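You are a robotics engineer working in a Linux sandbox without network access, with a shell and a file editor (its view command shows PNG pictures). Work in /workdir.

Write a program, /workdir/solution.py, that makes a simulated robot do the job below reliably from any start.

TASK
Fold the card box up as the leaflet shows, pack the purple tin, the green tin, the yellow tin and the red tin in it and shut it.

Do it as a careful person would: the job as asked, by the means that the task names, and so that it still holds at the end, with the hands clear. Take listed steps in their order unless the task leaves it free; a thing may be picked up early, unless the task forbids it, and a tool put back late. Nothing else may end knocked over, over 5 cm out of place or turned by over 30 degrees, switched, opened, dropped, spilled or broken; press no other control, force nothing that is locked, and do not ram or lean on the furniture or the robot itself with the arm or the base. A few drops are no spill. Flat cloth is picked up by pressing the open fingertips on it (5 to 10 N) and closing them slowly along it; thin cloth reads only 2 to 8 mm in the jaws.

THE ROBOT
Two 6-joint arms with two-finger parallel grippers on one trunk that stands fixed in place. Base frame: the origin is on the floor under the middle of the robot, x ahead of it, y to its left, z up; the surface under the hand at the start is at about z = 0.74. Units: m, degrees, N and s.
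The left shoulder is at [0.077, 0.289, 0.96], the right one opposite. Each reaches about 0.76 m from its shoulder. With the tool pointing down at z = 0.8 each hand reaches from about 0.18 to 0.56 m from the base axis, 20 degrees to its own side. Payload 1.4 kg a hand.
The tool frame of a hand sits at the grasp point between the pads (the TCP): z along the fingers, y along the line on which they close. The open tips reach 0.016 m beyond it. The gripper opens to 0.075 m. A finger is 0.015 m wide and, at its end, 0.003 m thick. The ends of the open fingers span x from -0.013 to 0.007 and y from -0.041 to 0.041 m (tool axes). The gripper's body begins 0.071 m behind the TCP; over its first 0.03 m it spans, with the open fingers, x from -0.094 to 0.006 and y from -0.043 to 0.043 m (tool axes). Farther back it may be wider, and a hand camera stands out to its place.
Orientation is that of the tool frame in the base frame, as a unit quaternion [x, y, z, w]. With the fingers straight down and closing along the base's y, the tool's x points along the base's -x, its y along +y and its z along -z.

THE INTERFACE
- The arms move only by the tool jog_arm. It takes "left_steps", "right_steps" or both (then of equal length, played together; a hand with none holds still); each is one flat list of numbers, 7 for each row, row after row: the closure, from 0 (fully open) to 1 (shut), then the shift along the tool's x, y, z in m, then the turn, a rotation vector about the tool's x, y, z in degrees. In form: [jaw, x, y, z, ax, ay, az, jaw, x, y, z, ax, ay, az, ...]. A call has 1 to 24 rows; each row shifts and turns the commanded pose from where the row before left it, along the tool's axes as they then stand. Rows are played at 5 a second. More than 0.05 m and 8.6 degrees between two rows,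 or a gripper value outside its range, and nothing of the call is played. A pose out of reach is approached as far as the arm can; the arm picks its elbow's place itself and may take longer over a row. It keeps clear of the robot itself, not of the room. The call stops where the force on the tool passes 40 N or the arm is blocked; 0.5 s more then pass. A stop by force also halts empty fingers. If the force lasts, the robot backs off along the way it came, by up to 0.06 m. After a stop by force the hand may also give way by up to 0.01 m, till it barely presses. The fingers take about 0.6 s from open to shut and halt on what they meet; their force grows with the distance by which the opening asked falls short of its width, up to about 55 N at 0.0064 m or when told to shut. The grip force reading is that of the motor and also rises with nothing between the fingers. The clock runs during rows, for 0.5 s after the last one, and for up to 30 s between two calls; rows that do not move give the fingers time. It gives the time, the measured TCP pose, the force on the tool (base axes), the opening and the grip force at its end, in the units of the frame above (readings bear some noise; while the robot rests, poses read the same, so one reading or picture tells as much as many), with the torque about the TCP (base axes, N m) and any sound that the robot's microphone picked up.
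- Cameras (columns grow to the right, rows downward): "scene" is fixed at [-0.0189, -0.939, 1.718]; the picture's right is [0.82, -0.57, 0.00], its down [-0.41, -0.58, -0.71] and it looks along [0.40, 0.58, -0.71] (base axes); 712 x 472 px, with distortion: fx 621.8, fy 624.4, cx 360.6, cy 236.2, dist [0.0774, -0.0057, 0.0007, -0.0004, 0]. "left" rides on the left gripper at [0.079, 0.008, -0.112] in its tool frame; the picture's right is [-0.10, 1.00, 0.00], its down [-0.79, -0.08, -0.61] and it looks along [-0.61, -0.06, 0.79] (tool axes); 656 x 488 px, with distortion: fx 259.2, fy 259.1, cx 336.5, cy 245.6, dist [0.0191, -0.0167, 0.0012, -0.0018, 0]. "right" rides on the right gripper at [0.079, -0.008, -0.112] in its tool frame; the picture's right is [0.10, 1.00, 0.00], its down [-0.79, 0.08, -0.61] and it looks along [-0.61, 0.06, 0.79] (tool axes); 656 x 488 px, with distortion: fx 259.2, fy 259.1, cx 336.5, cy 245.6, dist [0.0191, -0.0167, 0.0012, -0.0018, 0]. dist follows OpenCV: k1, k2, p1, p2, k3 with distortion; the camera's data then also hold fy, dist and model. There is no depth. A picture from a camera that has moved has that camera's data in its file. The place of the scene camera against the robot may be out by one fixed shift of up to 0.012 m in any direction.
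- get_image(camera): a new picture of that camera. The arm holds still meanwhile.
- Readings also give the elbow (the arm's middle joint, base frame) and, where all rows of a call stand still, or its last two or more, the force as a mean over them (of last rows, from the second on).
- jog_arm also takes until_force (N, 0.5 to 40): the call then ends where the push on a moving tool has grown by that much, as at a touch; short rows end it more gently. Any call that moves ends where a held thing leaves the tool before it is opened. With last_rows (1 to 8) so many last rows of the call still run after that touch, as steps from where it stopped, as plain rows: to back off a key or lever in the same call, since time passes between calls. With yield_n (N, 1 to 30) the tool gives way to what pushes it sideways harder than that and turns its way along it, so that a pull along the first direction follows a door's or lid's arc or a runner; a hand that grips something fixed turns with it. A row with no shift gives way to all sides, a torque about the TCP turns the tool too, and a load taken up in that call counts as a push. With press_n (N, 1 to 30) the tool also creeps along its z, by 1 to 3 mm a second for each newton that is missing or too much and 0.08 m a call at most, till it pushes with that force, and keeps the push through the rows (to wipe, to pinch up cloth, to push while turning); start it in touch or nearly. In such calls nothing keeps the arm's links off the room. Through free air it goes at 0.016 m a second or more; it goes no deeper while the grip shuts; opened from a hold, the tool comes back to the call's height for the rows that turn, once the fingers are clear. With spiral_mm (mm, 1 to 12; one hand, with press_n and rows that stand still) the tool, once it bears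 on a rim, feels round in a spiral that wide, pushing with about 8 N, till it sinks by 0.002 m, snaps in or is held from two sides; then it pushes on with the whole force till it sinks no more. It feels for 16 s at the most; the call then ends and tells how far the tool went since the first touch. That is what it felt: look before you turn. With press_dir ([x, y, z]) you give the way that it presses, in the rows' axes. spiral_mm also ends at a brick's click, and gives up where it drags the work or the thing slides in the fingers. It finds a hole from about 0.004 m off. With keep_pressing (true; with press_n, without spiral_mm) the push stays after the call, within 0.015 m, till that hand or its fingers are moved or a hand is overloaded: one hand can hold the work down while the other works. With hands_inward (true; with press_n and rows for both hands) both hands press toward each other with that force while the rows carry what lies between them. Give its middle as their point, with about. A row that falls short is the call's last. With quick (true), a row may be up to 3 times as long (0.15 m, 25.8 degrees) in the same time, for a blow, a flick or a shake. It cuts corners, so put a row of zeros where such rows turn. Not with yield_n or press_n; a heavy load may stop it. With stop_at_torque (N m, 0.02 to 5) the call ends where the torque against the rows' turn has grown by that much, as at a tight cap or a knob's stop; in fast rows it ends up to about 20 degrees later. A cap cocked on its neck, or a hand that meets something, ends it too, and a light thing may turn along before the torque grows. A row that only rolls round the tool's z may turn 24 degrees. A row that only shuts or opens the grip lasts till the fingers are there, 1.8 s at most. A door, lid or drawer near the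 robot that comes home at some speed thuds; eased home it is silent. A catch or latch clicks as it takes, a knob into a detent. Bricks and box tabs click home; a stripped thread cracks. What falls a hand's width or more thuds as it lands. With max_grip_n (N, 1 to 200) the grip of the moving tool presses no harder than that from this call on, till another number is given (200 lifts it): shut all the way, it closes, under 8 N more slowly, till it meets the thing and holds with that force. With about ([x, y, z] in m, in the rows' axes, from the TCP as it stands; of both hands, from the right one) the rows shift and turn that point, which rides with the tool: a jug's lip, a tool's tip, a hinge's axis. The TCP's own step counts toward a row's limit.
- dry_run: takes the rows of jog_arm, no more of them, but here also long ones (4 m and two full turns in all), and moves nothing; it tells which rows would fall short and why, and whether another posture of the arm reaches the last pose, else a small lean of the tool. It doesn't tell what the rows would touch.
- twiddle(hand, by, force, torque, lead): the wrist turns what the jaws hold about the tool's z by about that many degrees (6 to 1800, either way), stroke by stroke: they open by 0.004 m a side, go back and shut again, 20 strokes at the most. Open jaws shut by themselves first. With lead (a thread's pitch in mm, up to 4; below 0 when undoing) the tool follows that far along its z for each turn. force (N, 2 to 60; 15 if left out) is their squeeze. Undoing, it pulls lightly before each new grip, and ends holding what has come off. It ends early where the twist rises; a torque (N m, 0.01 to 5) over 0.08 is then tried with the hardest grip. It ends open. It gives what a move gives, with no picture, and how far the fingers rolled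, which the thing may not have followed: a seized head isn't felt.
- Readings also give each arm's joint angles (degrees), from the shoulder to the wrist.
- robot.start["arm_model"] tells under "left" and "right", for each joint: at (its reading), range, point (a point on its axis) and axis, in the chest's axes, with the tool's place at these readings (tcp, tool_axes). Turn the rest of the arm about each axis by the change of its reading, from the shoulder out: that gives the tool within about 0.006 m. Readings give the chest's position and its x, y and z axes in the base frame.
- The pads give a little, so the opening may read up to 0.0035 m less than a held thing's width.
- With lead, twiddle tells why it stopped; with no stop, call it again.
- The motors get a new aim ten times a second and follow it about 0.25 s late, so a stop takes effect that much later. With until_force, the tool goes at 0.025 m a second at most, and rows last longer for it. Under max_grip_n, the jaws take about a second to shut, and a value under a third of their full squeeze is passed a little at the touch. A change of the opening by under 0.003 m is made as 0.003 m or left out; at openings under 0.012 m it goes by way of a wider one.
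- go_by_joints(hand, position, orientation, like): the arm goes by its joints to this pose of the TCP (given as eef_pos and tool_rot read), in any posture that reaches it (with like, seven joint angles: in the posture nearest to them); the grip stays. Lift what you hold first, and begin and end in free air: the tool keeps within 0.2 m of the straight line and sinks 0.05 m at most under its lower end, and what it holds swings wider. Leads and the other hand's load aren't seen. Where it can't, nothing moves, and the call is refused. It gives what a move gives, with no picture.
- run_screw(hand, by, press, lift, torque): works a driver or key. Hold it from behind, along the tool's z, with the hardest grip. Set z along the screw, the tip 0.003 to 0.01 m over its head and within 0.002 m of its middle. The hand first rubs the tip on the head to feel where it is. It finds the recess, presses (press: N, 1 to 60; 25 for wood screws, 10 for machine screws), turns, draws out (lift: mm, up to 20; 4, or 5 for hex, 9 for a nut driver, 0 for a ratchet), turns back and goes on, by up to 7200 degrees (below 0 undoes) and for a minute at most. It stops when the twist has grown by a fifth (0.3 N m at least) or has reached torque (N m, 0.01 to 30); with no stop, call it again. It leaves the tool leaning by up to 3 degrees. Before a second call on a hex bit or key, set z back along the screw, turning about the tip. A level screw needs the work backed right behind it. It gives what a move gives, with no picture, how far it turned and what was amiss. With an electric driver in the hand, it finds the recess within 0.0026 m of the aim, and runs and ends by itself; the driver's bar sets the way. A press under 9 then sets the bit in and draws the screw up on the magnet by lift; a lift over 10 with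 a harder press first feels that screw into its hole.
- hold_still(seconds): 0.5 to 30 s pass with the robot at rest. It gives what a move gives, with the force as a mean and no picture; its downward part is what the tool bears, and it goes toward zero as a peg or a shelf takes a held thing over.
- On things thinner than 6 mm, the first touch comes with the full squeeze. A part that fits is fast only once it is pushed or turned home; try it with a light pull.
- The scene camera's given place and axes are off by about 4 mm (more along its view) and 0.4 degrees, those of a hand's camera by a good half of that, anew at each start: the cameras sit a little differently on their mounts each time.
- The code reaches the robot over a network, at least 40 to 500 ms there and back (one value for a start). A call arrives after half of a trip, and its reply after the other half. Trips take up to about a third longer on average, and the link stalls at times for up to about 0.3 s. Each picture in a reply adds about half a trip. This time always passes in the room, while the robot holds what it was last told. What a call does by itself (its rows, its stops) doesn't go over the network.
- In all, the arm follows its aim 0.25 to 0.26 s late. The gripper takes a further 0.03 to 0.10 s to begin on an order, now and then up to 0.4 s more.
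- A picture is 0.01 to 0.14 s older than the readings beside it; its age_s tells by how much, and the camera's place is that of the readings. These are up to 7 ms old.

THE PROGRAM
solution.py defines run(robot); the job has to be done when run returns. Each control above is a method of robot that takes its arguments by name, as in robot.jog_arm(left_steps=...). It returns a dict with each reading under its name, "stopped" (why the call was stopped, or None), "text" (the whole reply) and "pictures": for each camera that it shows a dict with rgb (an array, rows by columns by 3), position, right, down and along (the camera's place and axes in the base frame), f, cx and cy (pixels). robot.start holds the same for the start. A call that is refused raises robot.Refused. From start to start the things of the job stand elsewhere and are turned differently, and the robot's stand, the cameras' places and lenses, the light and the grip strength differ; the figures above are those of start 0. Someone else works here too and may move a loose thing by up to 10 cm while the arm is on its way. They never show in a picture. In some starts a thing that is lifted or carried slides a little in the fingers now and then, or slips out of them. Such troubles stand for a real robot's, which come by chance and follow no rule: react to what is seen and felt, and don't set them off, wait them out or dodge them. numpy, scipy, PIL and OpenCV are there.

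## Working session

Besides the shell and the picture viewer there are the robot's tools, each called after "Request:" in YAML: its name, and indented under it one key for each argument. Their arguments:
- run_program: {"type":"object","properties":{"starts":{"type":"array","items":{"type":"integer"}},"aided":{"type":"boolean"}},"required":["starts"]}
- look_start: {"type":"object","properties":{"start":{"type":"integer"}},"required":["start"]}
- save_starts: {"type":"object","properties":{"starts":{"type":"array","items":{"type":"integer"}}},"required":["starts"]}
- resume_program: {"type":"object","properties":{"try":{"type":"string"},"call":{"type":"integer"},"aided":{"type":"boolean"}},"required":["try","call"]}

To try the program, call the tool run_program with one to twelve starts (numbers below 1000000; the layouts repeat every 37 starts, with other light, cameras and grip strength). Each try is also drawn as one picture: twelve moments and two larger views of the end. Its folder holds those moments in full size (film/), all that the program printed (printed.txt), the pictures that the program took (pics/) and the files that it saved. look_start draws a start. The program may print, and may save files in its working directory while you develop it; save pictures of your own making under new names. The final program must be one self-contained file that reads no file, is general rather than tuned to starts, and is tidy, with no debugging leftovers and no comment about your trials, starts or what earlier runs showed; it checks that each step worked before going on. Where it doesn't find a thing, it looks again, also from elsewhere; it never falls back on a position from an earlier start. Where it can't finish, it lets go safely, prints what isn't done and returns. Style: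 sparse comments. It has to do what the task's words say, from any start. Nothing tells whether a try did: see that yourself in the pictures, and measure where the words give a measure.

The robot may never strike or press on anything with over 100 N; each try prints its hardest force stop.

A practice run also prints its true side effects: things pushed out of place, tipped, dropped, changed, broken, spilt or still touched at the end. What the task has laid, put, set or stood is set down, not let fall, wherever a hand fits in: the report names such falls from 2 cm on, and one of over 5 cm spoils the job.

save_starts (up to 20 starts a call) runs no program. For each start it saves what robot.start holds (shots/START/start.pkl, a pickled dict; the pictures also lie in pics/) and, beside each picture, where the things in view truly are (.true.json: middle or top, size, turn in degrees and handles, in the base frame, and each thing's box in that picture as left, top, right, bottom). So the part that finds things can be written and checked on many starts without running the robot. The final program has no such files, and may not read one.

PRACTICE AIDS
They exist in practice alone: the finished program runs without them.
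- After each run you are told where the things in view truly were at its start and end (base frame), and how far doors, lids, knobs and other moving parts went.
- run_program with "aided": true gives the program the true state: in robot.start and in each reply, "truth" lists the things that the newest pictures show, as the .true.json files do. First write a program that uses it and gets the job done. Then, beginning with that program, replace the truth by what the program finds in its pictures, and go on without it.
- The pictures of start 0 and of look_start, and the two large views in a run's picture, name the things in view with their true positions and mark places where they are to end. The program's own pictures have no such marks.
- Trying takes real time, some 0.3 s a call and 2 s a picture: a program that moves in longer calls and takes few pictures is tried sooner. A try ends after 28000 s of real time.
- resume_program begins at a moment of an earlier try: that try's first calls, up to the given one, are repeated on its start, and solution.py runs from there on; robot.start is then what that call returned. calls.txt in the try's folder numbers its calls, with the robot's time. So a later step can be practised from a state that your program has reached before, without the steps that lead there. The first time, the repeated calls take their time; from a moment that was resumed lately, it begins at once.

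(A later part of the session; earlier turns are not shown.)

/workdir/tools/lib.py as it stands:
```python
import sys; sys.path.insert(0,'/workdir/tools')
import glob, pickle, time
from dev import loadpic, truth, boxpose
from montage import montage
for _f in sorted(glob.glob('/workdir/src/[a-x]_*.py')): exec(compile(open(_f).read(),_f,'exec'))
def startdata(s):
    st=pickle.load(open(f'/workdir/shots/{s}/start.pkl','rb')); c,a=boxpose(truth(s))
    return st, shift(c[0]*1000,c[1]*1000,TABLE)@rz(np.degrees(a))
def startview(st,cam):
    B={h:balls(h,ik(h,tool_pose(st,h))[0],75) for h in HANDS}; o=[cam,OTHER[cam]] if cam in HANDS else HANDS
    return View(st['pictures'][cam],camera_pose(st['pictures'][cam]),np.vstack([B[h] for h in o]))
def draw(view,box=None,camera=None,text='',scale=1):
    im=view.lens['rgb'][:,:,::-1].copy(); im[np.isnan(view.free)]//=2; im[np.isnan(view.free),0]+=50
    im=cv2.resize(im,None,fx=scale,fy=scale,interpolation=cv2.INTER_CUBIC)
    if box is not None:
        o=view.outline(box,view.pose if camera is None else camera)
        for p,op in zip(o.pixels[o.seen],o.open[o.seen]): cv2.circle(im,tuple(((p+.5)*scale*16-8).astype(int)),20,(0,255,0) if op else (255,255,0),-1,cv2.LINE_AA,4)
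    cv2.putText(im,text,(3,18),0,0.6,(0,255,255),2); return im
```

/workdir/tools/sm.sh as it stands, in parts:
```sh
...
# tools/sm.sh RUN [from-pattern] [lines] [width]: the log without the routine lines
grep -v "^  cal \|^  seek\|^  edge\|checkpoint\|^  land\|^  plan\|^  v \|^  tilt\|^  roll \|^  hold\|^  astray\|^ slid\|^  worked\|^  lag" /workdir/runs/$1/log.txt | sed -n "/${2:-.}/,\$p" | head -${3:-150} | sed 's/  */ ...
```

Request:
run_program:
  starts: [0,23]
  aided: true

```text
start 0: the program ran to its end; ended at 1575 s after 809 calls; force stops 2, the hardest at 45 N; side effects: none; picture: runs/093_start0/film.png
truly, at the start (base frame, m): card box middle [0.478, -0.191, 0.741], turned 172.0 degrees; purple tin middle [0.391, 0.068, 0.75], turned -131.0 degrees; card box inside top [0.478, -0.193, 0.743], turned 172.0 degrees; green tin middle [0.489, 0.053, 0.75], turned 19.0 degrees; yellow tin middle [0.579, 0.068, 0.75], turned -36.0 degrees; red tin middle [0.672, 0.023, 0.75], turned -106.0 degrees; card box right side middle [0.367, -0.175, 0.741], turned to 0.0 degrees (shut 90.0, open 0.0); card box right front ear middle [0.383, -0.064, 0.741], turned to -0.0 degrees (shut 90.0, open 0.0); card box right back ear middle [0.351, -0.286, 0.741], turned to 0.0 degrees (shut 90.0, open 0.0); card box front wall middle [0.494, -0.08, 0.741], turned to -0.0 degrees (shut 90.0, open 0.0); card box back wall middle [0.462, -0.302, 0.741], turned to -0.0 degrees (shut 90.0, open 0.0); card box wall top middle [0.498, -0.051, 0.741], turned to -0.0 degrees (shut 90.0, open 0.0); card box inner wall middle [0.502, -0.023, 0.741], turned to -0.0 degrees (shut 90.0, open 0.0); card box right lid wing middle [0.346, -0.397, 0.741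], turned to 0.0 degrees (shut 90.0, open 0.0); card box left side middle [0.589, -0.207, 0.741], turned to 0.0 degrees (shut 90.0, open 0.0); card box lid middle [0.447, -0.408, 0.741], turned to 0.0 degrees (shut 90.0, open 0.0)
truly, at the end (base frame, m): card box middle [0.439, -0.081, 0.741], turned 166.0 degrees; purple tin middle [0.391, 0.068, 0.75], turned -131.0 degrees; card box inside top [0.439, -0.082, 0.743], turned 166.0 degrees; green tin middle [0.489, 0.053, 0.75], turned 19.0 degrees; yellow tin middle [0.579, 0.068, 0.75], turned -36.0 degrees; red tin middle [0.672, 0.023, 0.75], turned -106.0 degrees; card box lid middle [0.385, -0.293, 0.747], turned to -1.0 degrees (shut 90.0, open 0.0); card box left back ear middle [0.475, -0.182, 0.768], turned to 78.0 degrees (shut 90.0, open 0.0); card box back wall middle [0.412, -0.19, 0.743], turned to 3.1 degrees (shut 90.0, open 0.0); card box right lid wing middle [0.306, -0.276, 0.767], turned to 92.2 degrees (shut 90.0, open 0.0); card box right back ear middle [0.361, -0.151, 0.767], turned to 81.4 degrees (shut 90.0, open 0.0); card box left lid wing middle [0.482, -0.321, 0.755], turned to 21.4 degrees (shut 90.0, open 0.0); card box lid flap middle [0.36, -0.392, 0.751], turned to 0.5 degrees (shut 90.0, open 0.0); card box left side middle [0.524, -0.102, 0.767], turned to 88.7 degrees (shut 90.0, open 0.0); card box right side middle [0.355, -0.059, 0.767], turned to 89.0 degrees (shut 90.0, open 0.0); card box wall top middle [0.46, 0.0, 0.793], turned to 78.9 degrees (shut 90.0, open 0.0)
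truly, parts that move: card box right side turns from 90 (shut) to 0 (open) degrees: 0 at the start, 0 to 147 on the way, 89 at the end; card box right front ear turns from 90 (shut) to 0 (open) degrees: -0 at the start, -28 to 152.1 on the way, 89.6 at the end; card box right back ear turns from 90 (shut) to 0 (open) degrees: 0 at the start, -28 to 150.5 on the way, 81.4 at the end; card box front wall turns from 90 (shut) to 0 (open) degrees: -0 at the start, -0.1 to 90.8 on the way, 89.6 at the end; card box back wall turns from 90 (shut) to 0 (open) degrees: -0 at the start, -0.6 to 90.6 on the way, 3.1 at the end; card box wall top turns from 90 (shut) to 0 (open) degrees: -0 at the start, -0 to 94.7 on the way, 78.9 at the end; card box inner wall turns from 90 (shut) to 0 (open) degrees: -0 at the start, -0 to 122.4 on the way, 100.1 at the end; card box right lid wing turns from 90 (shut) to 0 (open) degrees: 0 at the start, 0 to 166.7 on the way, 92.2 at the end
fold the near side: the left hand felt nothing under it
fold the near side: the left hand felt nothing under it
STOP left stopped in row 6 (left hand): the force on the tool passed its limit at 45 N (the readings are from after the stop); the commanded pose is now the mea
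fold the inner: the left arm was stopped
fold the far wing: the left hand felt nothing under it
fold the far wing: the box does not look as it did
STOP left stopped in row 1 (left hand): the force on the tool passed its limit at 42 N (the readings are from after the stop); the commanded pose is now the mea
fold the far wing: the left arm was stopped
STOP right stopped in row 3 (left hand): the arm was blocked (hand on something outside); the commanded pose is now the measured one
STOP left stopped in row 4 (left hand): the arm was blocked (hand on the other arm); the commanded pose is now the measured one
STOP left left hand out of reach, approached as far as the arm can: row 4 (row 4: the arm would meet the other arm; short by 0.014 m and 0.0 degrees)
STOP left left hand out of reach, approached as far as the arm can: row 1 (row 1: the arm would meet the other arm; short by 0.01 m and 0.0 degrees)
fold the far wing: the left hand felt nothing under it
fold the far wing: the box does not look as it did
fold the far wing: the box does not look as it did
NOT DONE fold the far wing it did not work out
STOP left left hand out of reach, approached as far as the arm can: row 3 (row 3: joint 4 at its end (1 is at the shoulder); short by 0.004 m and 0.0 degrees)

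start 23: the program ran to its end; ended at 1922 s after 944 calls; force stops 1, the hardest at 40 N; side effects: none; picture: runs/093_start23/film.png
truly, at the start (base frame, m): card box middle [0.419, -0.16, 0.741], turned -179.0 degrees; purple tin middle [0.34, 0.108, 0.75], turned 143.0 degrees; card box inside top [0.419, -0.162, 0.743], turned -179.0 degrees; green tin middle [0.509, 0.158, 0.75], turned -123.0 degrees; yellow tin middle [0.512, 0.071, 0.75], turned -2.0 degrees; red tin middle [0.617, 0.104, 0.75], turned 101.0 degrees; card box right side middle [0.307, -0.163, 0.741], turned to 0.0 degrees (shut 90.0, open 0.0); card box right front ear middle [0.305, -0.05, 0.741], turned to -0.0 degrees (shut 90.0, open 0.0); card box front wall middle [0.417, -0.048, 0.741], turned to -0.0 degrees (shut 90.0, open 0.0); card box right back ear middle [0.31, -0.274, 0.741], turned to 0.0 degrees (shut 90.0, open 0.0); card box wall top middle [0.416, -0.019, 0.741], turned to -0.0 degrees (shut 90.0, open 0.0); card box inner wall middle [0.416, 0.009, 0.741], turned to -0.0 degrees (shut 90.0, open 0.0); card box back wall middle [0.422, -0.273, 0.741], turned to -0.0 degrees (shut 90.0, open 0.0); card box left side middle [0.532, -0.158, 0.741], turned to 0.0 degrees (shut 90.0, open 0.0); card box left front ear middle [0.529, -0.045, 0.741], turned to -0.0 degrees (shut 90.0, open 0.0); card box right lid wing middle [0.322, -0.385, 0.741], turned to 0.0 degrees (shut 90.0, open 0.0)
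truly, at the end (base frame, m): card box middle [0.381, -0.029, 0.741], turned 179.0 degrees; card box wall top middle [0.381, 0.055, 0.793], turned to 87.9 degrees (shut 90.0, open 0.0); card box lid middle [0.381, -0.036, 0.792], turned to 92.8 degrees (shut 90.0, open 0.0); card box lid flap middle [0.381, 0.047, 0.77], turned to 86.9 degrees (shut 90.0, open 0.0); card box inner wall middle [0.381, 0.051, 0.768], turned to 91.3 degrees (shut 90.0, open 0.0); card box front wall middle [0.381, 0.058, 0.767], turned to 89.4 degrees (shut 90.0, open 0.0); card box right front ear middle [0.324, 0.055, 0.767], turned to 89.6 degrees (shut 90.0, open 0.0); card box right lid wing middle [0.3, -0.032, 0.772], turned to 94.8 degrees (shut 90.0, open 0.0); card box right side middle [0.294, -0.028, 0.767], turned to 89.6 degrees (shut 90.0, open 0.0); card box left side middle [0.467, -0.029, 0.767], turned to 89.6 degrees (shut 90.0, open 0.0); card box right back ear middle [0.322, -0.111, 0.767], turned to 89.4 degrees (shut 90.0, open 0.0); card box back wall middle [0.38, -0.116, 0.767], turned to 87.6 degrees (shut 90.0, open 0.0); box leaflet middle [0.736, -0.163, 0.873], turned -87.0 degrees
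truly, parts that move: card box right side turns from 90 (shut) to 0 (open) degrees: 0 at the start, 0 to 142.5 on the way, 89.6 at the end; card box right front ear turns from 90 (shut) to 0 (open) degrees: -0 at the start, -17.2 to 151.4 on the way, 89.6 at the end; card box front wall turns from 90 (shut) to 0 (open) degrees: -0 at the start, -0.1 to 91.1 on the way, 89.4 at the end; card box right back ear turns from 90 (shut) to 0 (open) degrees: 0 at the start, -17.2 to 155.2 on the way, 89.4 at the end; card box wall top turns from 90 (shut) to 0 (open) degrees: -0 at the start, -0 to 93.6 on the way, 87.9 at the end; card box inner wall turns from 90 (shut) to 0 (open) degrees: -0 at the start, -0 to 123.2 on the way, 91.3 at the end; card box back wall turns from 90 (shut) to 0 (open) degrees: -0 at the start, -2.3 to 90.6 on the way, 87.6 at the end; card box left side turns from 90 (shut) to 0 (open) degrees: 0 at the start, 0 to 147.2 on the way, 89.6 at the end
STOP right stopped in row 3 (right hand): the force on the tool passed its limit at 40 N (the readings are from after the stop); the commanded pose is now the me
fold the far side: the right arm was stopped
pack the green tin: the left arm was stopped
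pack the yellow tin: the yellow tin is not where it should be
```

```bash
cd /workdir; grep -v "^  cal \|^  seek\|^  edge\|checkpoint\|^  astray\|^  lag\|^   lag" runs/093_start0/log.txt | sed 's/  */ /g; s/\[ /[/g; s/\. / /g; s/\.\]/]/g; s/== fold the/==/; s/inspect/I/; s/look/L/' | cut -c1-135
```

```text
gauge [7.7 -7.8 0 0 0 -0.8] {'purple': [2.0, 1.0], 'green': [2.0, 3.0], 'yellow': [2.0, 1.0], 'red': [0.0, 4.0]}
box [484 -200] -9 top [[324.0, -633.0], [701.0, 111.0]]
== near side
 plan start the near side 1.09 cost 0.05 right
 v 25 facing 1 cant 0 most 32
 L #45 right 50/52 fix [-0.3 0.6 -0.3] d(0 -1 -0.3) 
 land right -2.5 F -1.1 -> -8.3 [-2 0.2 -0.3]
 u -16.2 [57 57 0 57 56 56 56 55 55 54] d(-1 0 0.5) ns=40
 I #65 right 137/154 34/37 fix [-5 -0.5 -0 ] d(1 -0 -0.3) ns=16/16 nfe=2/0 nbe=0/0
== near side
 plan fold the near side 1.12 cost 0.74 work 1.26 hold 1.12 gap 1.19
 v [10] facing [1] lean [-15] cant [-10] wide [1]
 L #67 right 60/63 fix [0.3 -0.9 0.2] d(1 1 -0.2) 
fold the near side: the left hand felt nothing under it
 I #83 left 156/170 40/44 fix [1.8 0.5 -0.4] d(1 0 0.2) ns=16/16 nfe=-0/0 nbe=1/0
== near side
 plan fold the near side 1.10 cost 0.79 work 1.50 hold 1.12 gap 1.10
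 v [50] facing [1] lean [-15] cant [-10] wide [1]
 L #86 right 63/64 fix [-0.1 1 -0.2] d(1 -1 -0.2) 
 land left -12 F -1.0 -> -4.6 [7.2 -7.3 0.6]
 hold left [19 3 3] tilt 45 [-2 1 -26]
 over d(5 -4 -0.0) ns=139 nfe=-9 nbe=-8
 worked 0 [4 1 -14] [1 -0 -2] [-45.2 50.2 27.9]
 worked d(5 -4 -0.0) ns=147 nfe=-28 nbe=-28 [3 1 -14] [1 -0 -2] [-47.4 50.5 28.1]
 I #119 left 175/192 72/74 fix [-4.2 -3.5 0.3] d(-2 0 -0.2) ns=76/76 nfe=-11/-11 nbe=-10/-11
== near side
 plan fold the near side 1.12 cost 0.90 work 1.50 hold 1.12 gap 1.27
 v [30] facing [1] lean [-15] cant [0] wide [1]
 L #122 right 71/77 fix [-1.7 0.8 -0.2] d(0 -1 -0.7) 
fold the near side: the left hand felt nothing under it
 I #138 left 187/196 75/76 fix [1.6 -2.1 0.6] d(-1 0 0.0) ns=77/76 nfe=-10/-11 nbe=-10/-11
== near side
 plan fold the near side 1.27 cost 0.86 work 1.50 hold 1.27 gap 1.64
 v [30] facing [1] lean [-15] cant [-10] wide [1]
 L #141 right 60/70 fix [-1.6 0.7 -0.1] d(1 -0 -0.4) 
 land left -8 F -0.9 -> -7.3 [-1 -0.9 -0 ]
 hold left [14 56 4] tilt 35 [-1 -1 -24]
 over d(2 -1 -0.5) ns=139 nfe=-13 nbe=-13
 worked 0 [2 -0 -13] [-3 1 -1] [-32.1 30.7 23.2]
 worked d(2 -1 -0.5) ns=140 nfe=-15 nbe=-15 [1 1 -16] [-3 1 -1] [-30.9 29.2 23.6]
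 I #169 right 187/207 72/76 fix [1.8 -0.6 -0.2] d(0 1 -0.1) ns=85/85 nfe=-10/-11 nbe=-10/-11
== far side
 why left reach[0]=-11.97 j6[0]=-0.50 trunk[2]=0.38
 plan start the far side 1.04 cost 0.25 right
 v -25 facing -1 cant 12 most 32
 L #171 right 61/71 fix [2.1 2.1 0.6] d(-2 -1 -0.2) 
 land right -5 F -1.2 -> -5.4 [0.1 1 -1.3]
 u -18.2 [66 65 65 0 65 34] d(1 -1 -0.4) 
 I #188 left 131/133 33/33 fix [4.2 -0.8 -0.7] d(-3 -1 0.1) fs=-0/0 ffe=0/0 fbe=-0/0
== far side
 why left reach[0]=-12.53 j6[0]=-0.41 trunk[2]=0.40
 plan start the far side 0.84 cost 0.63 right
 v 25 facing -1 cant 25 most 27
 L #193 right 71/76 fix [0.8 1.4 1.5] d(-4 -0 -0.2) 
 land right -8 F -0.9 -> -5.8 [-1.3 1.4 -1.6]
 u -19.5 [64 64 0 64 64 63 63 62 61] d(-3 -0 -0.4) fs=39
 I #214 right 146/169 42/43 fix [-3.2 0.4 -0.7] d(3 1 -0.8) fs=18/15 ffe=2/0 fbe=-2/0
== far side
 arrange -0.70 -> -0.31 ('near side', array([420., -188]), -15)
 plan slide the box 1.50 cost 0.21 right
 L #216 right 66/77 fix [1.5 -1.4 -0.3] d(1 3 -0.3) 
 I #223 right 168/190 fix [3 -2.2 -0.1] d(-2 2 0.3) 
 plan fold the far side 0.99 cost 0.74 work 1.33 hold 0.99 gap 1.07
 v [-50] facing [-1] lean [-15] cant [10] wide [1]
 L #225 right 66/77 fix [0.8 3.1 1.2] d(-2 0 -0.1) 
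 land left -8 F -1.4 -> -7.7 [1.5 -2.1 0.9]
 hold left [-5 12 6] tilt 35 [3 -2 -24]
 over d(-1 -1 -0.3) fs=137 fbe=-6 ffe=-6
 worked 0 [-2 3 -13] [-1 -0 2] [-35 -48.7 26.2]
 worked d(-1 -1 -0.3) fs=150 fbe=-39 ffe=-39 [-5 4 -13] [-1 -0 2] [-43.2 -49.9 25.9]
 I #255 left 143/162 53/54 fix [1 -1.5 0.3] d(-2 -0 -0.2) fs=87/86 ffe=-17/-17 fbe=-17/-17
== inner
 plan start the inner 1.03 cost 0.23 right
 v 15 facing -1 cant -12 most 37
 L #258 right 76/81 fix [-2.5 -1.8 2.1] d(-0 2 -0.3) 
 land right -5 F -0.9 -> -7.2 [1.6 0.8 -0.4]
 u -18.1 [67 67 65 65 0 65 65 64 63 63 62 61 59] d(-0 5 -0.3) top=8 inner=44
 I #283 left 134/152 27/32 fix [3.9 7.8 -0.8] d(0 -1 0.2) inner=19/19
== inner
 arrange -11.24 -> -0.37 ('near side', array([440., -188]), 20)
 plan slide the box 1.50 cost 0.00 right
 L #286 right 83/94 fix [-0.2 -3.6 1.3] d(-0 2 -0.3) 
 route left lack 0.30 [0.7 -2.49]
 I #294 left 163/172 fix [0.2 -0.3 -1.4] d(2 -0 -0.4) 
 plan fold the inner 0.70 cost 0.65 work 1.10 hold 1.34 gap 0.70
 v [15] facing [1] lean [-35] cant [-10] wide [0]
 L #296 left 159/186 fix [2.2 4 0.2] d(-1 -2 -0.3) 
 land right -2.5 F -1.1 -> -5.2 [0.2 -0.3 0.1]
 hold right [-2 100 4] tilt 45 [1 2 -27]
STOP left stopped in row 6 (left hand): the force on the tool passed its limit at 45 N (the readings are from after the stop); the comm
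 at call 306 ['until1663', 'perform1674', 'act1739', 'sweep1329'] q [-48 36 135 -29 4 110] now [-47 34 137 -25 1 110] trunk 3.51 F [1 -
fold the inner: the left arm was stopped
 I #317 left 159/204 19/24 fix [1.7 -0.4 1 ] d(-0 -0 0.0) inner=18/19
== inner
 plan fold the inner 0.44 cost 0.74 work 0.86 hold 0.44 gap 0.58
 v [15] facing [1] lean [-28] cant [-10] wide [0]
 L #319 left 160/177 fix [-1.1 1.2 0.4] d(-0 -1 -0.0) 
 land right -5 F -1.4 -> -6.2 [-1.5 2 0.3]
 hold right [-31 104 6] tilt 35 [-0 4 -25]
 over d(-1 2 -0.2) top=13 inner=89
 I #344 left 152/205 31/52 fix [0 1.6 0.5] d(-2 0 -0.0) inner=72/48
 I #346 left 172/199 21/28 fix [-1.1 1.8 0 ] d(-1 0 -0.1) inner=45/48
== near front ear
 plan fold the near front ear 0.98 cost 0.07 work 0.98 hold 1.50 gap 1.08
 tilt [42] swing [0] cant [0]
 L #348 left 162/172 fix [0.8 -3.3 0.4] d(-1 2 -0.4) inner=50/48
 land right -5 F -0.9 -> -7.6 [-0.3 0 -1.1]
 hold right [-0 -61 3] tilt 0 [-2 1 -21]
 over d(-1 2 -0.4) nfe=152
 I #374 left 193/218 18/23 fix [0.7 2.6 0.1] d(-2 1 -0.0) nfe=84/83
== far front ear
 plan fold the far front ear 0.98 cost 0.07 work 0.98 hold 1.50 gap 2.32
 tilt [42] swing [0] cant [0]
 L #376 left 143/186 fix [-2.8 0.1 -0.6] d(-0 -0 0.2) 
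 land right -5 F -1.1 -> -8.5 [0.6 -3 -1.5]
 hold right [4 -117 2] tilt 0 [2 -3 -22]
 over d(-1 -1 0.2) fs=83 ffe=149
 I #401 left 157/178 18/23 fix [-0.7 -2 0.7] d(-0 1 0.3) ffe=79/79
== front wall
 arrange -0.22 -> -0.64 ('near side', array([420., -188]), -5)
 plan slide the box 1.50 cost 0.00 right
 L #404 right 61/63 fix [0.4 -1.9 1 ] d(0 3 0.2) 
 I #411 right 177/192 fix [6.9 -1.4 0 ] d(-2 4 0.1) 
 plan press the tabs home 0.78 cost 0.84 work 1.07 hold 0.87 gap 0.78
 plan fold the front wall 0.99 cost 0.48 work 0.99 hold 1.27 gap 1.19
 v [35] facing [-1] cant [-12] [-34]
 L #413 left 195/250 fix [-2 3.7 -0.8] d(-1 1 0.0) 
 land right -2.5 F -1.1 -> -4.9 [1.6 -0.3 -0.7]
 hold right [-18 -53 3] tilt 0 [-1 2 -27]
 rolled w 9.2 d(-1 1 0.0) ns=88 nfe=90 front=90 top=58 inner=121 fs=88 ffe=90
 L #449 right 31/56 fix [-1.1 0.2 0.1] d(0 1 -0.3) 
 land right -5 F -1.0 -> -5.0 [0.1 2.3 -0.3]
 pressed [0.1 -50.1 54.8] [1 0 -34] heard: click, click d(-1 3 -0.4) top=81 inner=100
 clicked d(-1 3 -0.4) top=81 inner=99
 land left -2.5 F -1.3 -> -7.6 [-0.4 -0.5 3 ]
 both [-2.5 39.6 58.5] [-1 -1 -24] [1 -0 -33] d(-1 3 -0.4) top=94 inner=86
 I #479 right 103/109 71/72 fix [-1.3 1.2 1.2] d(-0 2 0.0) front=90/90 top=92/93 inner=87/86
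== near back ear
 plan fold the near back ear 1.03 cost 0.63 work 1.11 hold 1.03 gap 1.11
 tilt [50] swing [-12] cant [0]
 L #481 right 132/146 fix [-0.9 0.8 0.9] d(0 3 0.2) 
 land left -0.5 F -1.1 -> -5.8 [0.6 1 0.6]
 hold left [3 22 4] tilt 35 [2 -2 -22]
 over d(0 2 0.3) nbe=150
 I #504 left 203/219 11/11 fix [-0.4 2.3 -1.5] d(-0 -0 0.5) nbe=81/82
== far back ear
 plan fold the far back ear 1.06 cost 0.43 work 1.11 hold 1.06 gap 1.15
 tilt [50] swing [0] cant [0]
 L #507 right 138/150 fix [1.3 -2.2 1 ] d(-1 2 0.2) 
 land left -2.5 F -1.1 -> -5.0 [-1.1 0.3 -0.5]
 hold left [-2 21 5] tilt 35 [-1 -0 -18]
 over d(-1 2 -0.4) fbe=148
 I #530 left 162/176 7/11 fix [-1.8 0.6 1.4] d(1 2 0.1) fbe=80/78
== back wall
 arrange -0.04 -> 0.13 ('front', array([400., -80]), 0)
 plan slide the box 1.42 cost 0.00 right
 L #533 right 93/139 fix [1.2 0.7 1.2] d(-0 1 -0.2) 
 I #540 right 190/253 fix [1.9 -3.3 1.3] d(0 1 -0.2) 
 plan fold the back wall 1.50 cost 0.21 work 1.50 hold 1.50 gap 2.92
 v [0] roll [-135] tilt [45] [40] cant [0]
 L #543 left 140/165 fix [-0.2 1.8 -0.3] d(0 -0 0.0) 
 land right -8 F -0.9 -> -8.7 [-1.5 0.1 -0.1]
 hold right [19 -236 4] tilt 0 [1 1 -28]
 wall -2.0 l[-2 90 34] F[2 -5 -2] r[18 -236 4] F[0 2 -27]
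 over d(0 -93 -0.2) t95 back=91 top=81 inner=98 lid=4 fbe=90
 I #576 right 200/226 49/55 fix [1.5 0.8 -0.1] d(-1 0 -0.2) top=92/81 inner=88/98 back=33/33
== lay the lid flat
 plan lay the lid flat 1.50 cost 0.00 work 1.50 hold 1.50 gap 5.68
 land left -5 F -1.1 -> -6.2 [0.4 -1.7 0.7]
 hold left [-0 48 4] tilt 0 [1 -1 -16]
 land right -5 F -0.9 -> -7.3 [-1.9 -0 -0.5]
 hold right [-22 -235 2] tilt 0 [-1 -0 -7]
 I #601 left 123/157 36/49 fix [-1.2 -1.1 1.1] d(0 2 -0.0) top=92/81 back=0/0
== near wing
 arrange -18.70 -> -0.04 ('front', array([450., -92]), 10)
 plan slide the box 1.43 cost 0.00 left
 L #604 left 128/179 fix [-0.2 0.4 0.4] d(1 2 0.1) top=92/81 inner=88/98
 I #611 left 164/197 fix [-4.5 -0.9 -0.9] d(1 -1 0.5) front=94/90 top=92/80 inner=88/99
 plan start the near wing 1.50 cost 0.00 right
 v 0 facing -1 cant 0 most 27
 L #614 right 63/72 fix [2.1 -1.2 0.7] d(0 -0 0.3) 
 land right -5 F -1.1 -> -7.2 [-0.9 -0.3 -1.1]
 u -25.8 [62 62 0 62 61 60 59 58 57] d(-2 -1 -0.3) t1 nw=44
 I #634 right 153/194 20/21 fix [-6.7 -3.7 0.5] d(1 2 -0.5) front=89/90~ top=89/80 nw=14/18
== near wing
 arrange -inf -> -0.43 ('front', array([400., -80]), 0)
 plan slide the box 1.43 cost 0.00 right
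 L #636 right 84/131 fix [5 1.5 0.7] d(-2 2 -0.2) top=88/80 inner=87/99 nbe=78/82
 I #643 right 170/251 fix [-1.7 -5.2 1.4] d(1 2 -0.3) top=88/79 inner=87/100
 plan fold the near wing 0.56 cost 0.69 work 1.50 hold 0.56 gap 0.58
 v [-15] facing [1] lean [-15] cant [-10] wide [1]
 L #645 right 68/82 fix [-1.6 0.7 0.7] d(2 1 -0.3) 
 land left -12 F -1.6 -> -6.0 [2 -12.7 1.8]
 hold left [0 -182 3] tilt 45 [1 -2 -25]
 over d(2 -1 0.4) t1 inner=100 nw=167
 I #674 right 191/237 35/39 fix [13.4 4.7 2.1] d(2 3 -0.2) nbe=78/82 nw=93/92
== far wing
 plan start the far wing 1.50 cost 0.00 right
 v 0 facing -1 cant 0 most 27
 L #676 right 32/48 fix [1.3 0.5 1.6] d(-0 2 0.1) nbe=78/82
 land right -5 F -0.9 -> -5.3 [-1.1 -0.4 -2.8]
 u -27.9 [69 69 68 68 0 67 67 66 64 63 61] d(1 1 0.1) t2 nbe=82 fw=49
 I #698 left 117/142 20/21 fix [2.2 3.6 1.4] d(-0 -3 -0.3) top=89/79 inner=89/100 fs=86/89 fw=18/21
== far wing
 arrange 0.02 -> 0.06 ('near side', array([420., -80]), -15)
 plan slide the box 1.50 cost 0.00 left
 L #701 left 116/178 fix [-2.4 -1.2 0.5] d(2 -2 -0.2) top=88/79 inner=89/100
 I #708 left 185/236 fix [0.8 -1.9 1.5] d(0 -3 -0.1) top=88/79 inner=89/100
 plan fold the far wing 0.94 cost 0.61 work 1.26 hold 0.94 gap 1.34
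 v [30] facing [-1] lean [-15] cant [0] wide [0]
 L #710 right 38/52 fix [-0.1 -2.2 3.8] d(-1 -2 -0.2) top=88/79 inner=89/100
fold the far wing: the left hand felt nothing under it
 I #725 left 81/127 16/21 fix [0.1 -3.4 0.8] d(0 -1 0.2) inner=89/100 fw=32/21
== far wing
 plan fold the far wing 0.74 cost 0.58 work 1.50 hold 0.74 gap 0.77
 v [30] facing [-1] lean [-15] cant [10] wide [1]
 L #728 right 22/61 fix [-1.3 0.6 1.8] d(2 -1 -0.3) inner=89/100 fw=33/21
fold the far wing: the box does not L as it did
 I #734 right 123/177 13/17 fix [1.8 -3 1.6] d(-1 3 -0.2) top=86/79 inner=89/100 fw=20/21
== far wing
 plan fold the far wing 0.72 cost 0.76 work 1.50 hold 0.74 gap 0.72
 v [30] facing [-1] lean [-15] cant [10] wide [1]
 L #736 right 39/66 fix [-2.1 4.6 1.2] d(2 0 -0.6) inner=89/100
 land left -12 F -0.8 -> -4.8 [6.2 -10.7 2.3]
STOP left stopped in row 1 (left hand): the force on the tool passed its limit at 42 N (the readings are from after the stop); the comm
 at call 751 ['perform1674', 'act1739', 'sweep1327', 'hold1228'] q [-64 90 15 40 -17 -16] now [-64 81 22 24 -18 -16] trunk 1.22 F [0 2 
fold the far wing: the left arm was stopped
STOP right stopped in row 3 (left hand): the arm was blocked (hand on something outside); the commanded pose is now the measured one
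 at call 753 ['flap1743', 'until1667', 'withdraw886', 'move718'] q [-12 53 66 78 -14 92] now [-11 53 73 71 -14 94] trunk 7.91 F [-2 3 -
STOP left stopped in row 4 (left hand): the arm was blocked (hand on the other arm); the commanded pose is now the measured one
 at call 754 ['carry_on1969', 'flap1743', 'until1667', 'withdraw883'] q [-64 96 14 24 -22 -15] now [-64 98 18 22 -23 -15] trunk -0.85 F
STOP left left hand out of reach, approached as far as the arm can: row 4 (row 4: the arm would meet the other arm; short by 0.014 m an
 at call 758 ['<lambda>1743', 'I1110', 'go782', 'travel793'] q [-59 81 25 31 -18 -8] now [-59 79 33 23 -19 -10] trunk 2.88 F [-0 0 2] w
STOP left left hand out of reach, approached as far as the arm can: row 1 (row 1: the arm would meet the other arm; short by 0.01 m and
 at call 760 ['<lambda>1743', 'I1112', 'withdraw886', 'move718'] q [-59 75 37 22 -19 -9] now [-59 78 33 24 -19 -9] trunk 4.01 F [-4 5 1
 I #768 left 145/178 18/21 fix [27.6 -0.2 -0.8] d(-2 -2 -1.0) top=85/79 inner=90/100 fw=35/21
== far wing
 plan fold the far wing 0.95 cost 1.13 work 1.50 hold 0.95 gap 1.17
 v [-5] facing [-1] lean [-15] cant [10] wide [1]
 L #772 right 37/63 fix [-7.5 -2.6 3.8] d(-1 -0 0.1) top=85/79 fw=35/21
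fold the far wing: the left hand felt nothing under it
 I #787 left 89/125 16/21 fix [3 -3.4 0.9] d(-1 -1 -0.5) top=85/79 inner=91/100 back=0/3 fw=39/21
== far wing
 plan fold the far wing 0.95 cost 1.14 work 1.50 hold 0.95 gap 1.06
 v [-25] facing [-1] lean [-15] cant [0] wide [1]
 L #789 right 21/58 fix [2.9 -2.4 -0.3] d(-4 1 -0.3) top=85/79 inner=91/100 back=0/3 fw=37/21
fold the far wing: the box does not L as it did
 I #796 right 137/184 17/21 fix [-1.8 0.7 -0.6] d(-0 -1 -0.1) top=85/79 inner=92/100 back=0/3 fw=37/21
== far wing
 plan fold the far wing 0.95 cost 0.82 work 1.50 hold 0.95 gap 1.06
 v [-25] facing [-1] lean [-15] cant [0] wide [1]
 L #798 right 21/57 fix [5.9 -2.8 0 ] d(-5 1 -0.3) inner=92/100 back=0/3 fw=36/21
fold the far wing: the box does not L as it did
 I #804 right 92/125 16/21 fix [-4 0.2 -0 ] d(1 -0 0.6) top=84/79 inner=91/100 back=0/3 fw=36/21
NOT DONE fold the far wing it did not work out
STOP left left hand out of reach, approached as far as the arm can: row 3 (row 3: joint 4 at its end (1 is at the shoulder); short by 0
 at call 806 ['run1975', 'carry_on1971', 'withdraw886', 'move718'] q [10 0 94 88 -3 9] now [9 -0 95 87 -3 8] trunk 11.11 F [1 0 1] w 74
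 end d(1 -0 0.6) back=3 top=79 fw=21 fbe=78 {'ns': 89, 'nfe': 90, 'nbe': 81, 'front': 90, 'back': 3, 'top': 79, 'inner': 100, 'nw': 92,
```

```bash
cd /workdir; grep "at call 306\|at call 751" runs/093_start0/log.txt | cut -c70-220; OMP_NUM_THREADS=1 python3 tools/see.py 093_start0 725 787 796 736
```

```text
[-48.  36. 135. -29.   4. 110.] now [-47.  34. 137. -25.   1. 110.] trunk 3.51 F [ 1. -0. -1.] w 0
-64.  90.  15.  40. -17. -16.] now [-64.  81.  22.  24. -18. -16.] trunk 1.22 F [ 0.  2. -7.] w 50
```

View /workdir/tmp/m.png

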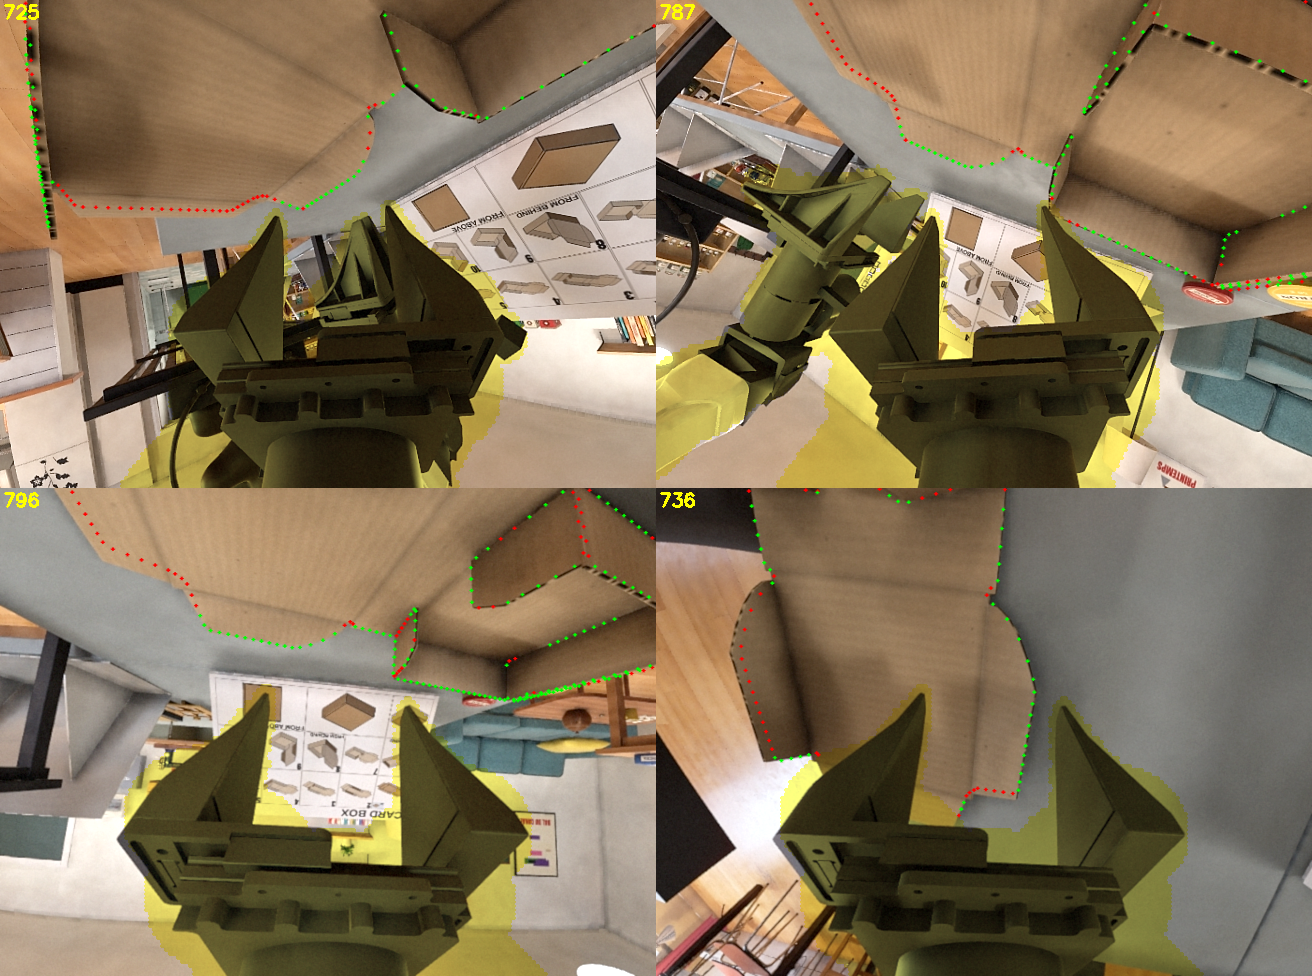

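```bash
cd /workdir; grep -v "^  cal \|^  seek\|^  edge\|checkpoint\|^  astray\|^  lag\|^   lag\|^  plan\|^  worked\|^  v \|^  tilt\|^  hold" runs/093_start23/log.txt | sed 's/  */ /g; s/\[ /[/g; s/\. / /g; s/\.\]/]/g; s/== fold the/==/; s/inspect/I/; s/look/L/; s/ fix \[[^]]*\]//' | grep -v "^ L #\|^ land" | cut -c1-170; sed -n '/at call 306/{x;p;x;p};h' runs/093_start0/log.txt | cut -c1-300 | head -2;  grep -B9 "at call 306" runs/093_start0/log.txt | grep "lag\|astray"
```

```text
gauge [-8.8 4.3 0 0 0 1.1] {'purple': [-1.0, 1.0], 'green': [2.0, -0.0], 'yellow': [-0.0, -0.0], 'red': [1.0, -0.0]}
box [410 -156] 2 top [[260.0, -519.0], [637.0, 225.0]]
== far side
STOP right stopped in row 3 (right hand): the force on the tool passed its limit at 40 N (the readings are from after the stop); the commanded pose is now the measured on
 at call 62 ['perform1674', 'act1736', 'pry1280', 'bear1258'] q [16 38 123 17 9 98] now [15 36 117 -3 7 104] trunk 9.76 F [6 4 -16] w 64
fold the far side: the right arm was stopped
 I #73 left 104/135 42/44 d(-3 -0 0.9) fs=15/15 ffe=-0/0 fbe=-1/0~
== far side
 over d(-1 -3 0.3) fs=141 ffe=-14 fbe=-14
 I #107 left 122/153 55/60 d(-2 0 1.1) fs=86/86 ffe=-10/-11 fbe=-12/-11
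== near side
 arrange -18.70 -> -0.11 ('far side', array([410., -128]), 15)
 I #117 right 132/140 d(-1 -1 0.5) 
 u -18.6 [66 66 0 65 65 64 64 63 62 61] d(-3 0 0.6) ns=45
 I #139 right 167/178 42/43 d(1 1 -0.2) ns=20/20 nfe=2/0 nbe=1/0
== near side
 over d(2 -1 1.2) ns=142 nfe=-17 nbe=-17
 I #170 right 166/186 65/76 d(-1 -2 0.1) ns=61/62 nfe=-3/-4 nbe=-3/-4
== near side
 over d(-0 -1 0.4) ns=126 ffe=-11
 I #198 right 159/178 40/44 d(-2 -1 -0.4) ns=55/63 nfe=0/-4 nbe=-0/-4 ffe=-16/-11
== near side
 over d(-3 -2 0.8) ns=128 nfe=-4 nbe=-4 ffe=-11
 I #226 left 188/217 64/76 d(-2 -0 0.8) ns=63/63 nfe=-4/-4 nbe=-3/-4 ffe=-15/-11
== near side
 route right lack 0.75 [0.7 -1.39]
 over d(0 -1 0.4) ns=123 ffe=-11 fbe=-11
 I #255 right 159/179 40/44 d(-2 -1 0.0) ns=55/62 nfe=0/-4 nbe=-0/-4 ffe=-16/-11
== near side
 over d(-4 -2 0.6) ns=126 nfe=-4 nbe=-4 ffe=-11
 I #282 right 184/199 67/76 d(-2 -1 0.5) ns=64/64 nfe=-4/-4 nbe=-3/-4 ffe=-16/-11
== inner
 u -18.0 [71 65 65 0 65 64 64 64 63 62 61 60] d(2 3 0.0) top=11 inner=39 ffe=-11
 I #305 right 131/150 24/27 d(2 1 -0.1) inner=17/16 ffe=-15/-11
== inner
 over d(1 1 0.3) top=16 inner=85 ffe=-11
 I #331 left 147/171 27/30 d(-0 0 0.5) top=0/5 inner=47/45
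== near front ear
 over d(1 2 0.3) ns=82 nfe=151 top=5
 I #357 left 130/161 20/23 d(-2 1 0.4) top=0/5 ns=76/78 nfe=83/84
== far front ear
 over d(0 2 0.6) top=5 fs=85 ffe=151
 I #382 left 147/193 15/23 d(-1 2 0.5) top=0/5 inner=50/45 fs=83/83 ffe=81/82
== front wall
 rolled w 8.7 d(2 0 0.9) ns=88 nfe=90 front=90 top=58 inner=121 fs=88 ffe=90
 pressed [-1.1 -52.1 56.8] [-3 -1 -33] d(-2 2 0.4) 
 down 3 w 8.9 [1 -0 -9] [-2 -1 -31] heard: click, click
 clicked d(-2 2 0.5) top=82 inner=99
 both [-6.4 19.2 58.9] [-1 2 -21] [-2 -1 -33] d(-2 2 0.5) top=92 inner=89
 route left lack 0.39 [0.52 0.7 ]
 I #457 right 107/140 46/73 d(-4 0 0.6) front=89/90 top=92/92 inner=87/87
== near back ear
 over d(-2 -1 0.7) nbe=155
 I #485 right 160/182 12/23 d(-2 -1 -0.4) nbe=79/84
 I #487 right 140/161 12/23 d(-0 -0 0.1) ns=87/90 nbe=80/84
== far back ear
 over d(-1 -1 -0.1) ns=90 nbe=84 fbe=150
 I #513 right 146/170 16/23 d(-2 -1 0.0) nbe=79/84 fbe=80/82
== back wall
 wall -0.8 l[-1 90 33] F[2 -9 -3] r[1 -232 4] F[-2 2 -28]
 over d(-2 -96 0.2) t96 front=90 back=91 lid=6 fbe=90
 I #547 right 208/259 58/67 d(-1 0 0.4) front=91/89 back=34/34 nbe=81/85
== lay the lid flat
 I #566 right 165/201 47/51 d(-1 2 -0.0) back=0/0 nbe=80/84
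== near wing
 u -26.9 [66 66 0 65 65 64 63 61 60] d(-1 2 0.2) nbe=84 nw=46
 I #588 left 135/176 15/16 d(-3 -1 0.0) nbe=80/84 nw=16/20
== near wing
 arrange -inf -> 0.29 ('front', array([370., -20]), 0)
 I #598 left 182/199 d(-1 0 0.2) nw=16/20
 over d(0 -1 -0.1) t2 nw=168
 I #627 right 215/237 39/39 d(-0 -2 -0.3) nw=95/95
== far wing
 u -25.8 [66 65 0 65 64 64 62 61 60] d(-2 -0 -0.2) t2 fw=19
 I #653 left 145/193 21/21 d(-2 -2 -0.1) fw=19/19
== far wing
 over d(0 -3 0.3) t2 fs=89 fw=170
 I #685 left 117/127 21/21 d(-2 -1 0.3) fs=86/89 fw=96/96
== tuck
 why left reach[0]=-12.11 near wing[2]=-0.45 trunk[0]=-0.10
 u -26.2 [67 67 0 66 47] d(-1 0 -0.2) t3 fs=89
 I #706 right 253/271 19/19 d(-1 0 0.0) front=86/89 tuck=0/0
== tuck
 why left reach[0]=-12.25 near wing[2]=-0.48 trunk[0]=-0.37
 u -26.0 [68 68 0 67 67 66 64 63 61] d(0 -0 -0.4) t3 tuck=49
 I #730 right 256/273 20/20 d(-1 -0 0.5) top=86/89 tuck=18/21
== tuck
 over d(2 -0 -0.3) t3 inner=90 tuck=117
 I #755 right 212/248 26/26 d(-2 -0 0.4) top=85/89 tuck=64/65 fw=93/96
== back wall
 wall -2.5 l[4 87 43] F[2 -7 -2] r[-12 -234 3] F[-1 1 -26]
 over d(1 -91 0.6) t94 front=90 nbe=92 top=88 inner=91 back=91 lid=3 fw=96
 I #789 right 265/293 87/105 d(-2 -0 0.8) front=85/89 top=84/88 inner=96/91 back=31/32
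== pack the purple tin
 roll [45] tilt [0] spin [30]
 tin purple 0.68 [0.6 3 ]
 held w 54.3 d(-2 -0 0.8) front=89 top=88 inner=91
 tin purple 0.68 [0.7 2.6]
== pack the green tin
 roll [0] tilt [-24] spin [0]
 tin green 0.34 [3.6 -0.2]
 slid left stopped in row 6 (le
pack the green tin: the left arm was stopped
== pack the green tin
 roll [0] tilt [-24] spin [0]
 tin green 0.33 [2.7 -0.3]
 held w 54.1 d(-2 -0 0.8) front=89 top=88 inner=91 fw=96
 tin green 0.27 [5.7 3.5]
== pack the yellow tin
 roll [-60] tilt [0] spin [90]
 tin yellow -0.00 [-26.8 24 ]
pack the yellow tin: the yellow tin is not where it should be
== pack the yellow tin
 roll [-105] tilt [-24] spin [30]
 tin yellow 0.42 [3.2 -6 ]
 held w 54.3 d(-2 -0 0.8) front=89 top=88 inner=91
 tin yellow 0.40 [-1.1 -2.4]
== pack the red tin
 roll [-45] tilt [-24] spin [0]
 tin red 0.41 [6.6 -2.3]
 held w 54.3 d(-2 -0 0.8) front=89 top=88 inner=91
 tin red 0.24 [-0.2 -0.6]
== shut the lid
 swept l[3 90 43] F[1 0 -1] r[-1 -21 77] F[3 1 -2] d(-0 1 -0.1) front=89 top=88 inner=91 back=90 lid=71 fw=96
 ready l[2 114 60] F[2 -1 -1] r[-3 -22 75] F[-1 -0 -1] d(-0 3 -0.1) front=89 nbe=90 top=88 inner=91 lid=73 fw=96
 push 2 l[4 103 60] F[0 -2 -1] r[-3 -22 75] F[0 0 -2] d(-0 3 -0.1) front=89 nbe=90 top=88 inner=91 lid=73 fw=96
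 push 4 l[5 96 59] F[2 -4 2] r[-5 -22 76] F[-1 3 -7] d(-0 3 -0.1) front=89 nbe=90 top=88 inner=91 lid=72 tuck=75 fw=96
 push 6 l[3 83 60] F[2 -4 2] r[-5 -21 77] F[-1 2 -8] d(-0 3 -0.1) front=89 nbe=90 top=88 inner=91 lid=73 tuck=98 fw=96
 push 8 l[1 72 62] F[-2 -3 -0] r[-5 -24 73] F[-2 2 -4] d(-0 3 -0.1) front=89 nbe=89 top=88 inner=91 back=86 lid=78 tuck=108 fw=96
 pushed l[-0 72 61] F[0 -2 -1] r[-6 -24 72] F[0 0 -2] d(-0 3 0.1) front=89 nbe=89 top=88 inner=91 back=86 lid=79 tuck=105 fw=96
 down l[0 72 61] F[0 0 -0] r[-4 -20 57] F[1 1 -2] d(-0 2 0.1) front=89 nbe=90 top=88 inner=91 lid=93 tuck=87 fbe=90
 off l[3 114 58] F[-3 1 1] r[-5 -20 56] F[-1 1 -3] d(-0 2 0.1) front=89 nbe=90 top=88 inner=91 lid=93 tuck=87 fbe=90
 home l[1 115 57] F[-2 1 1] r[-5 -16 54] F[-0 3 -22] d(-0 2 0.0) front=89 nbe=93 top=88 inner=91 lid=92 tuck=88
 I #943 left 145/161 56/56 d(-0 -1 0.8) front=92/89 top=84/88 inner=97/91 back=88/91~ lid=93/93 tuck=87/87 ns=93/90
 end d(-0 -1 0.8) ns=90 top=88 inner=91 fw=96 {'ns': 90, 'nfe': 90, 'front': 89, 'nbe': 93, 'top': 88, 'inner': 91, 'back': 91, 'fs': 90, 'ffe': 90, 'nw': 95, 'lid': 93, 
STOP left stopped in row 6 (left hand): the force on the tool passed its limit at 45 N (the readings are from after the stop); the commanded pose is now the measured one
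  at call 306 ['until1663', 'perform1674', 'act1739', 'sweep1329'] q [-48.  36. 135. -29.   4. 110.] now [-47.  34. 137. -25.   1. 110.] trunk 3.51 F [ 1. -0. -1.] w 0
```

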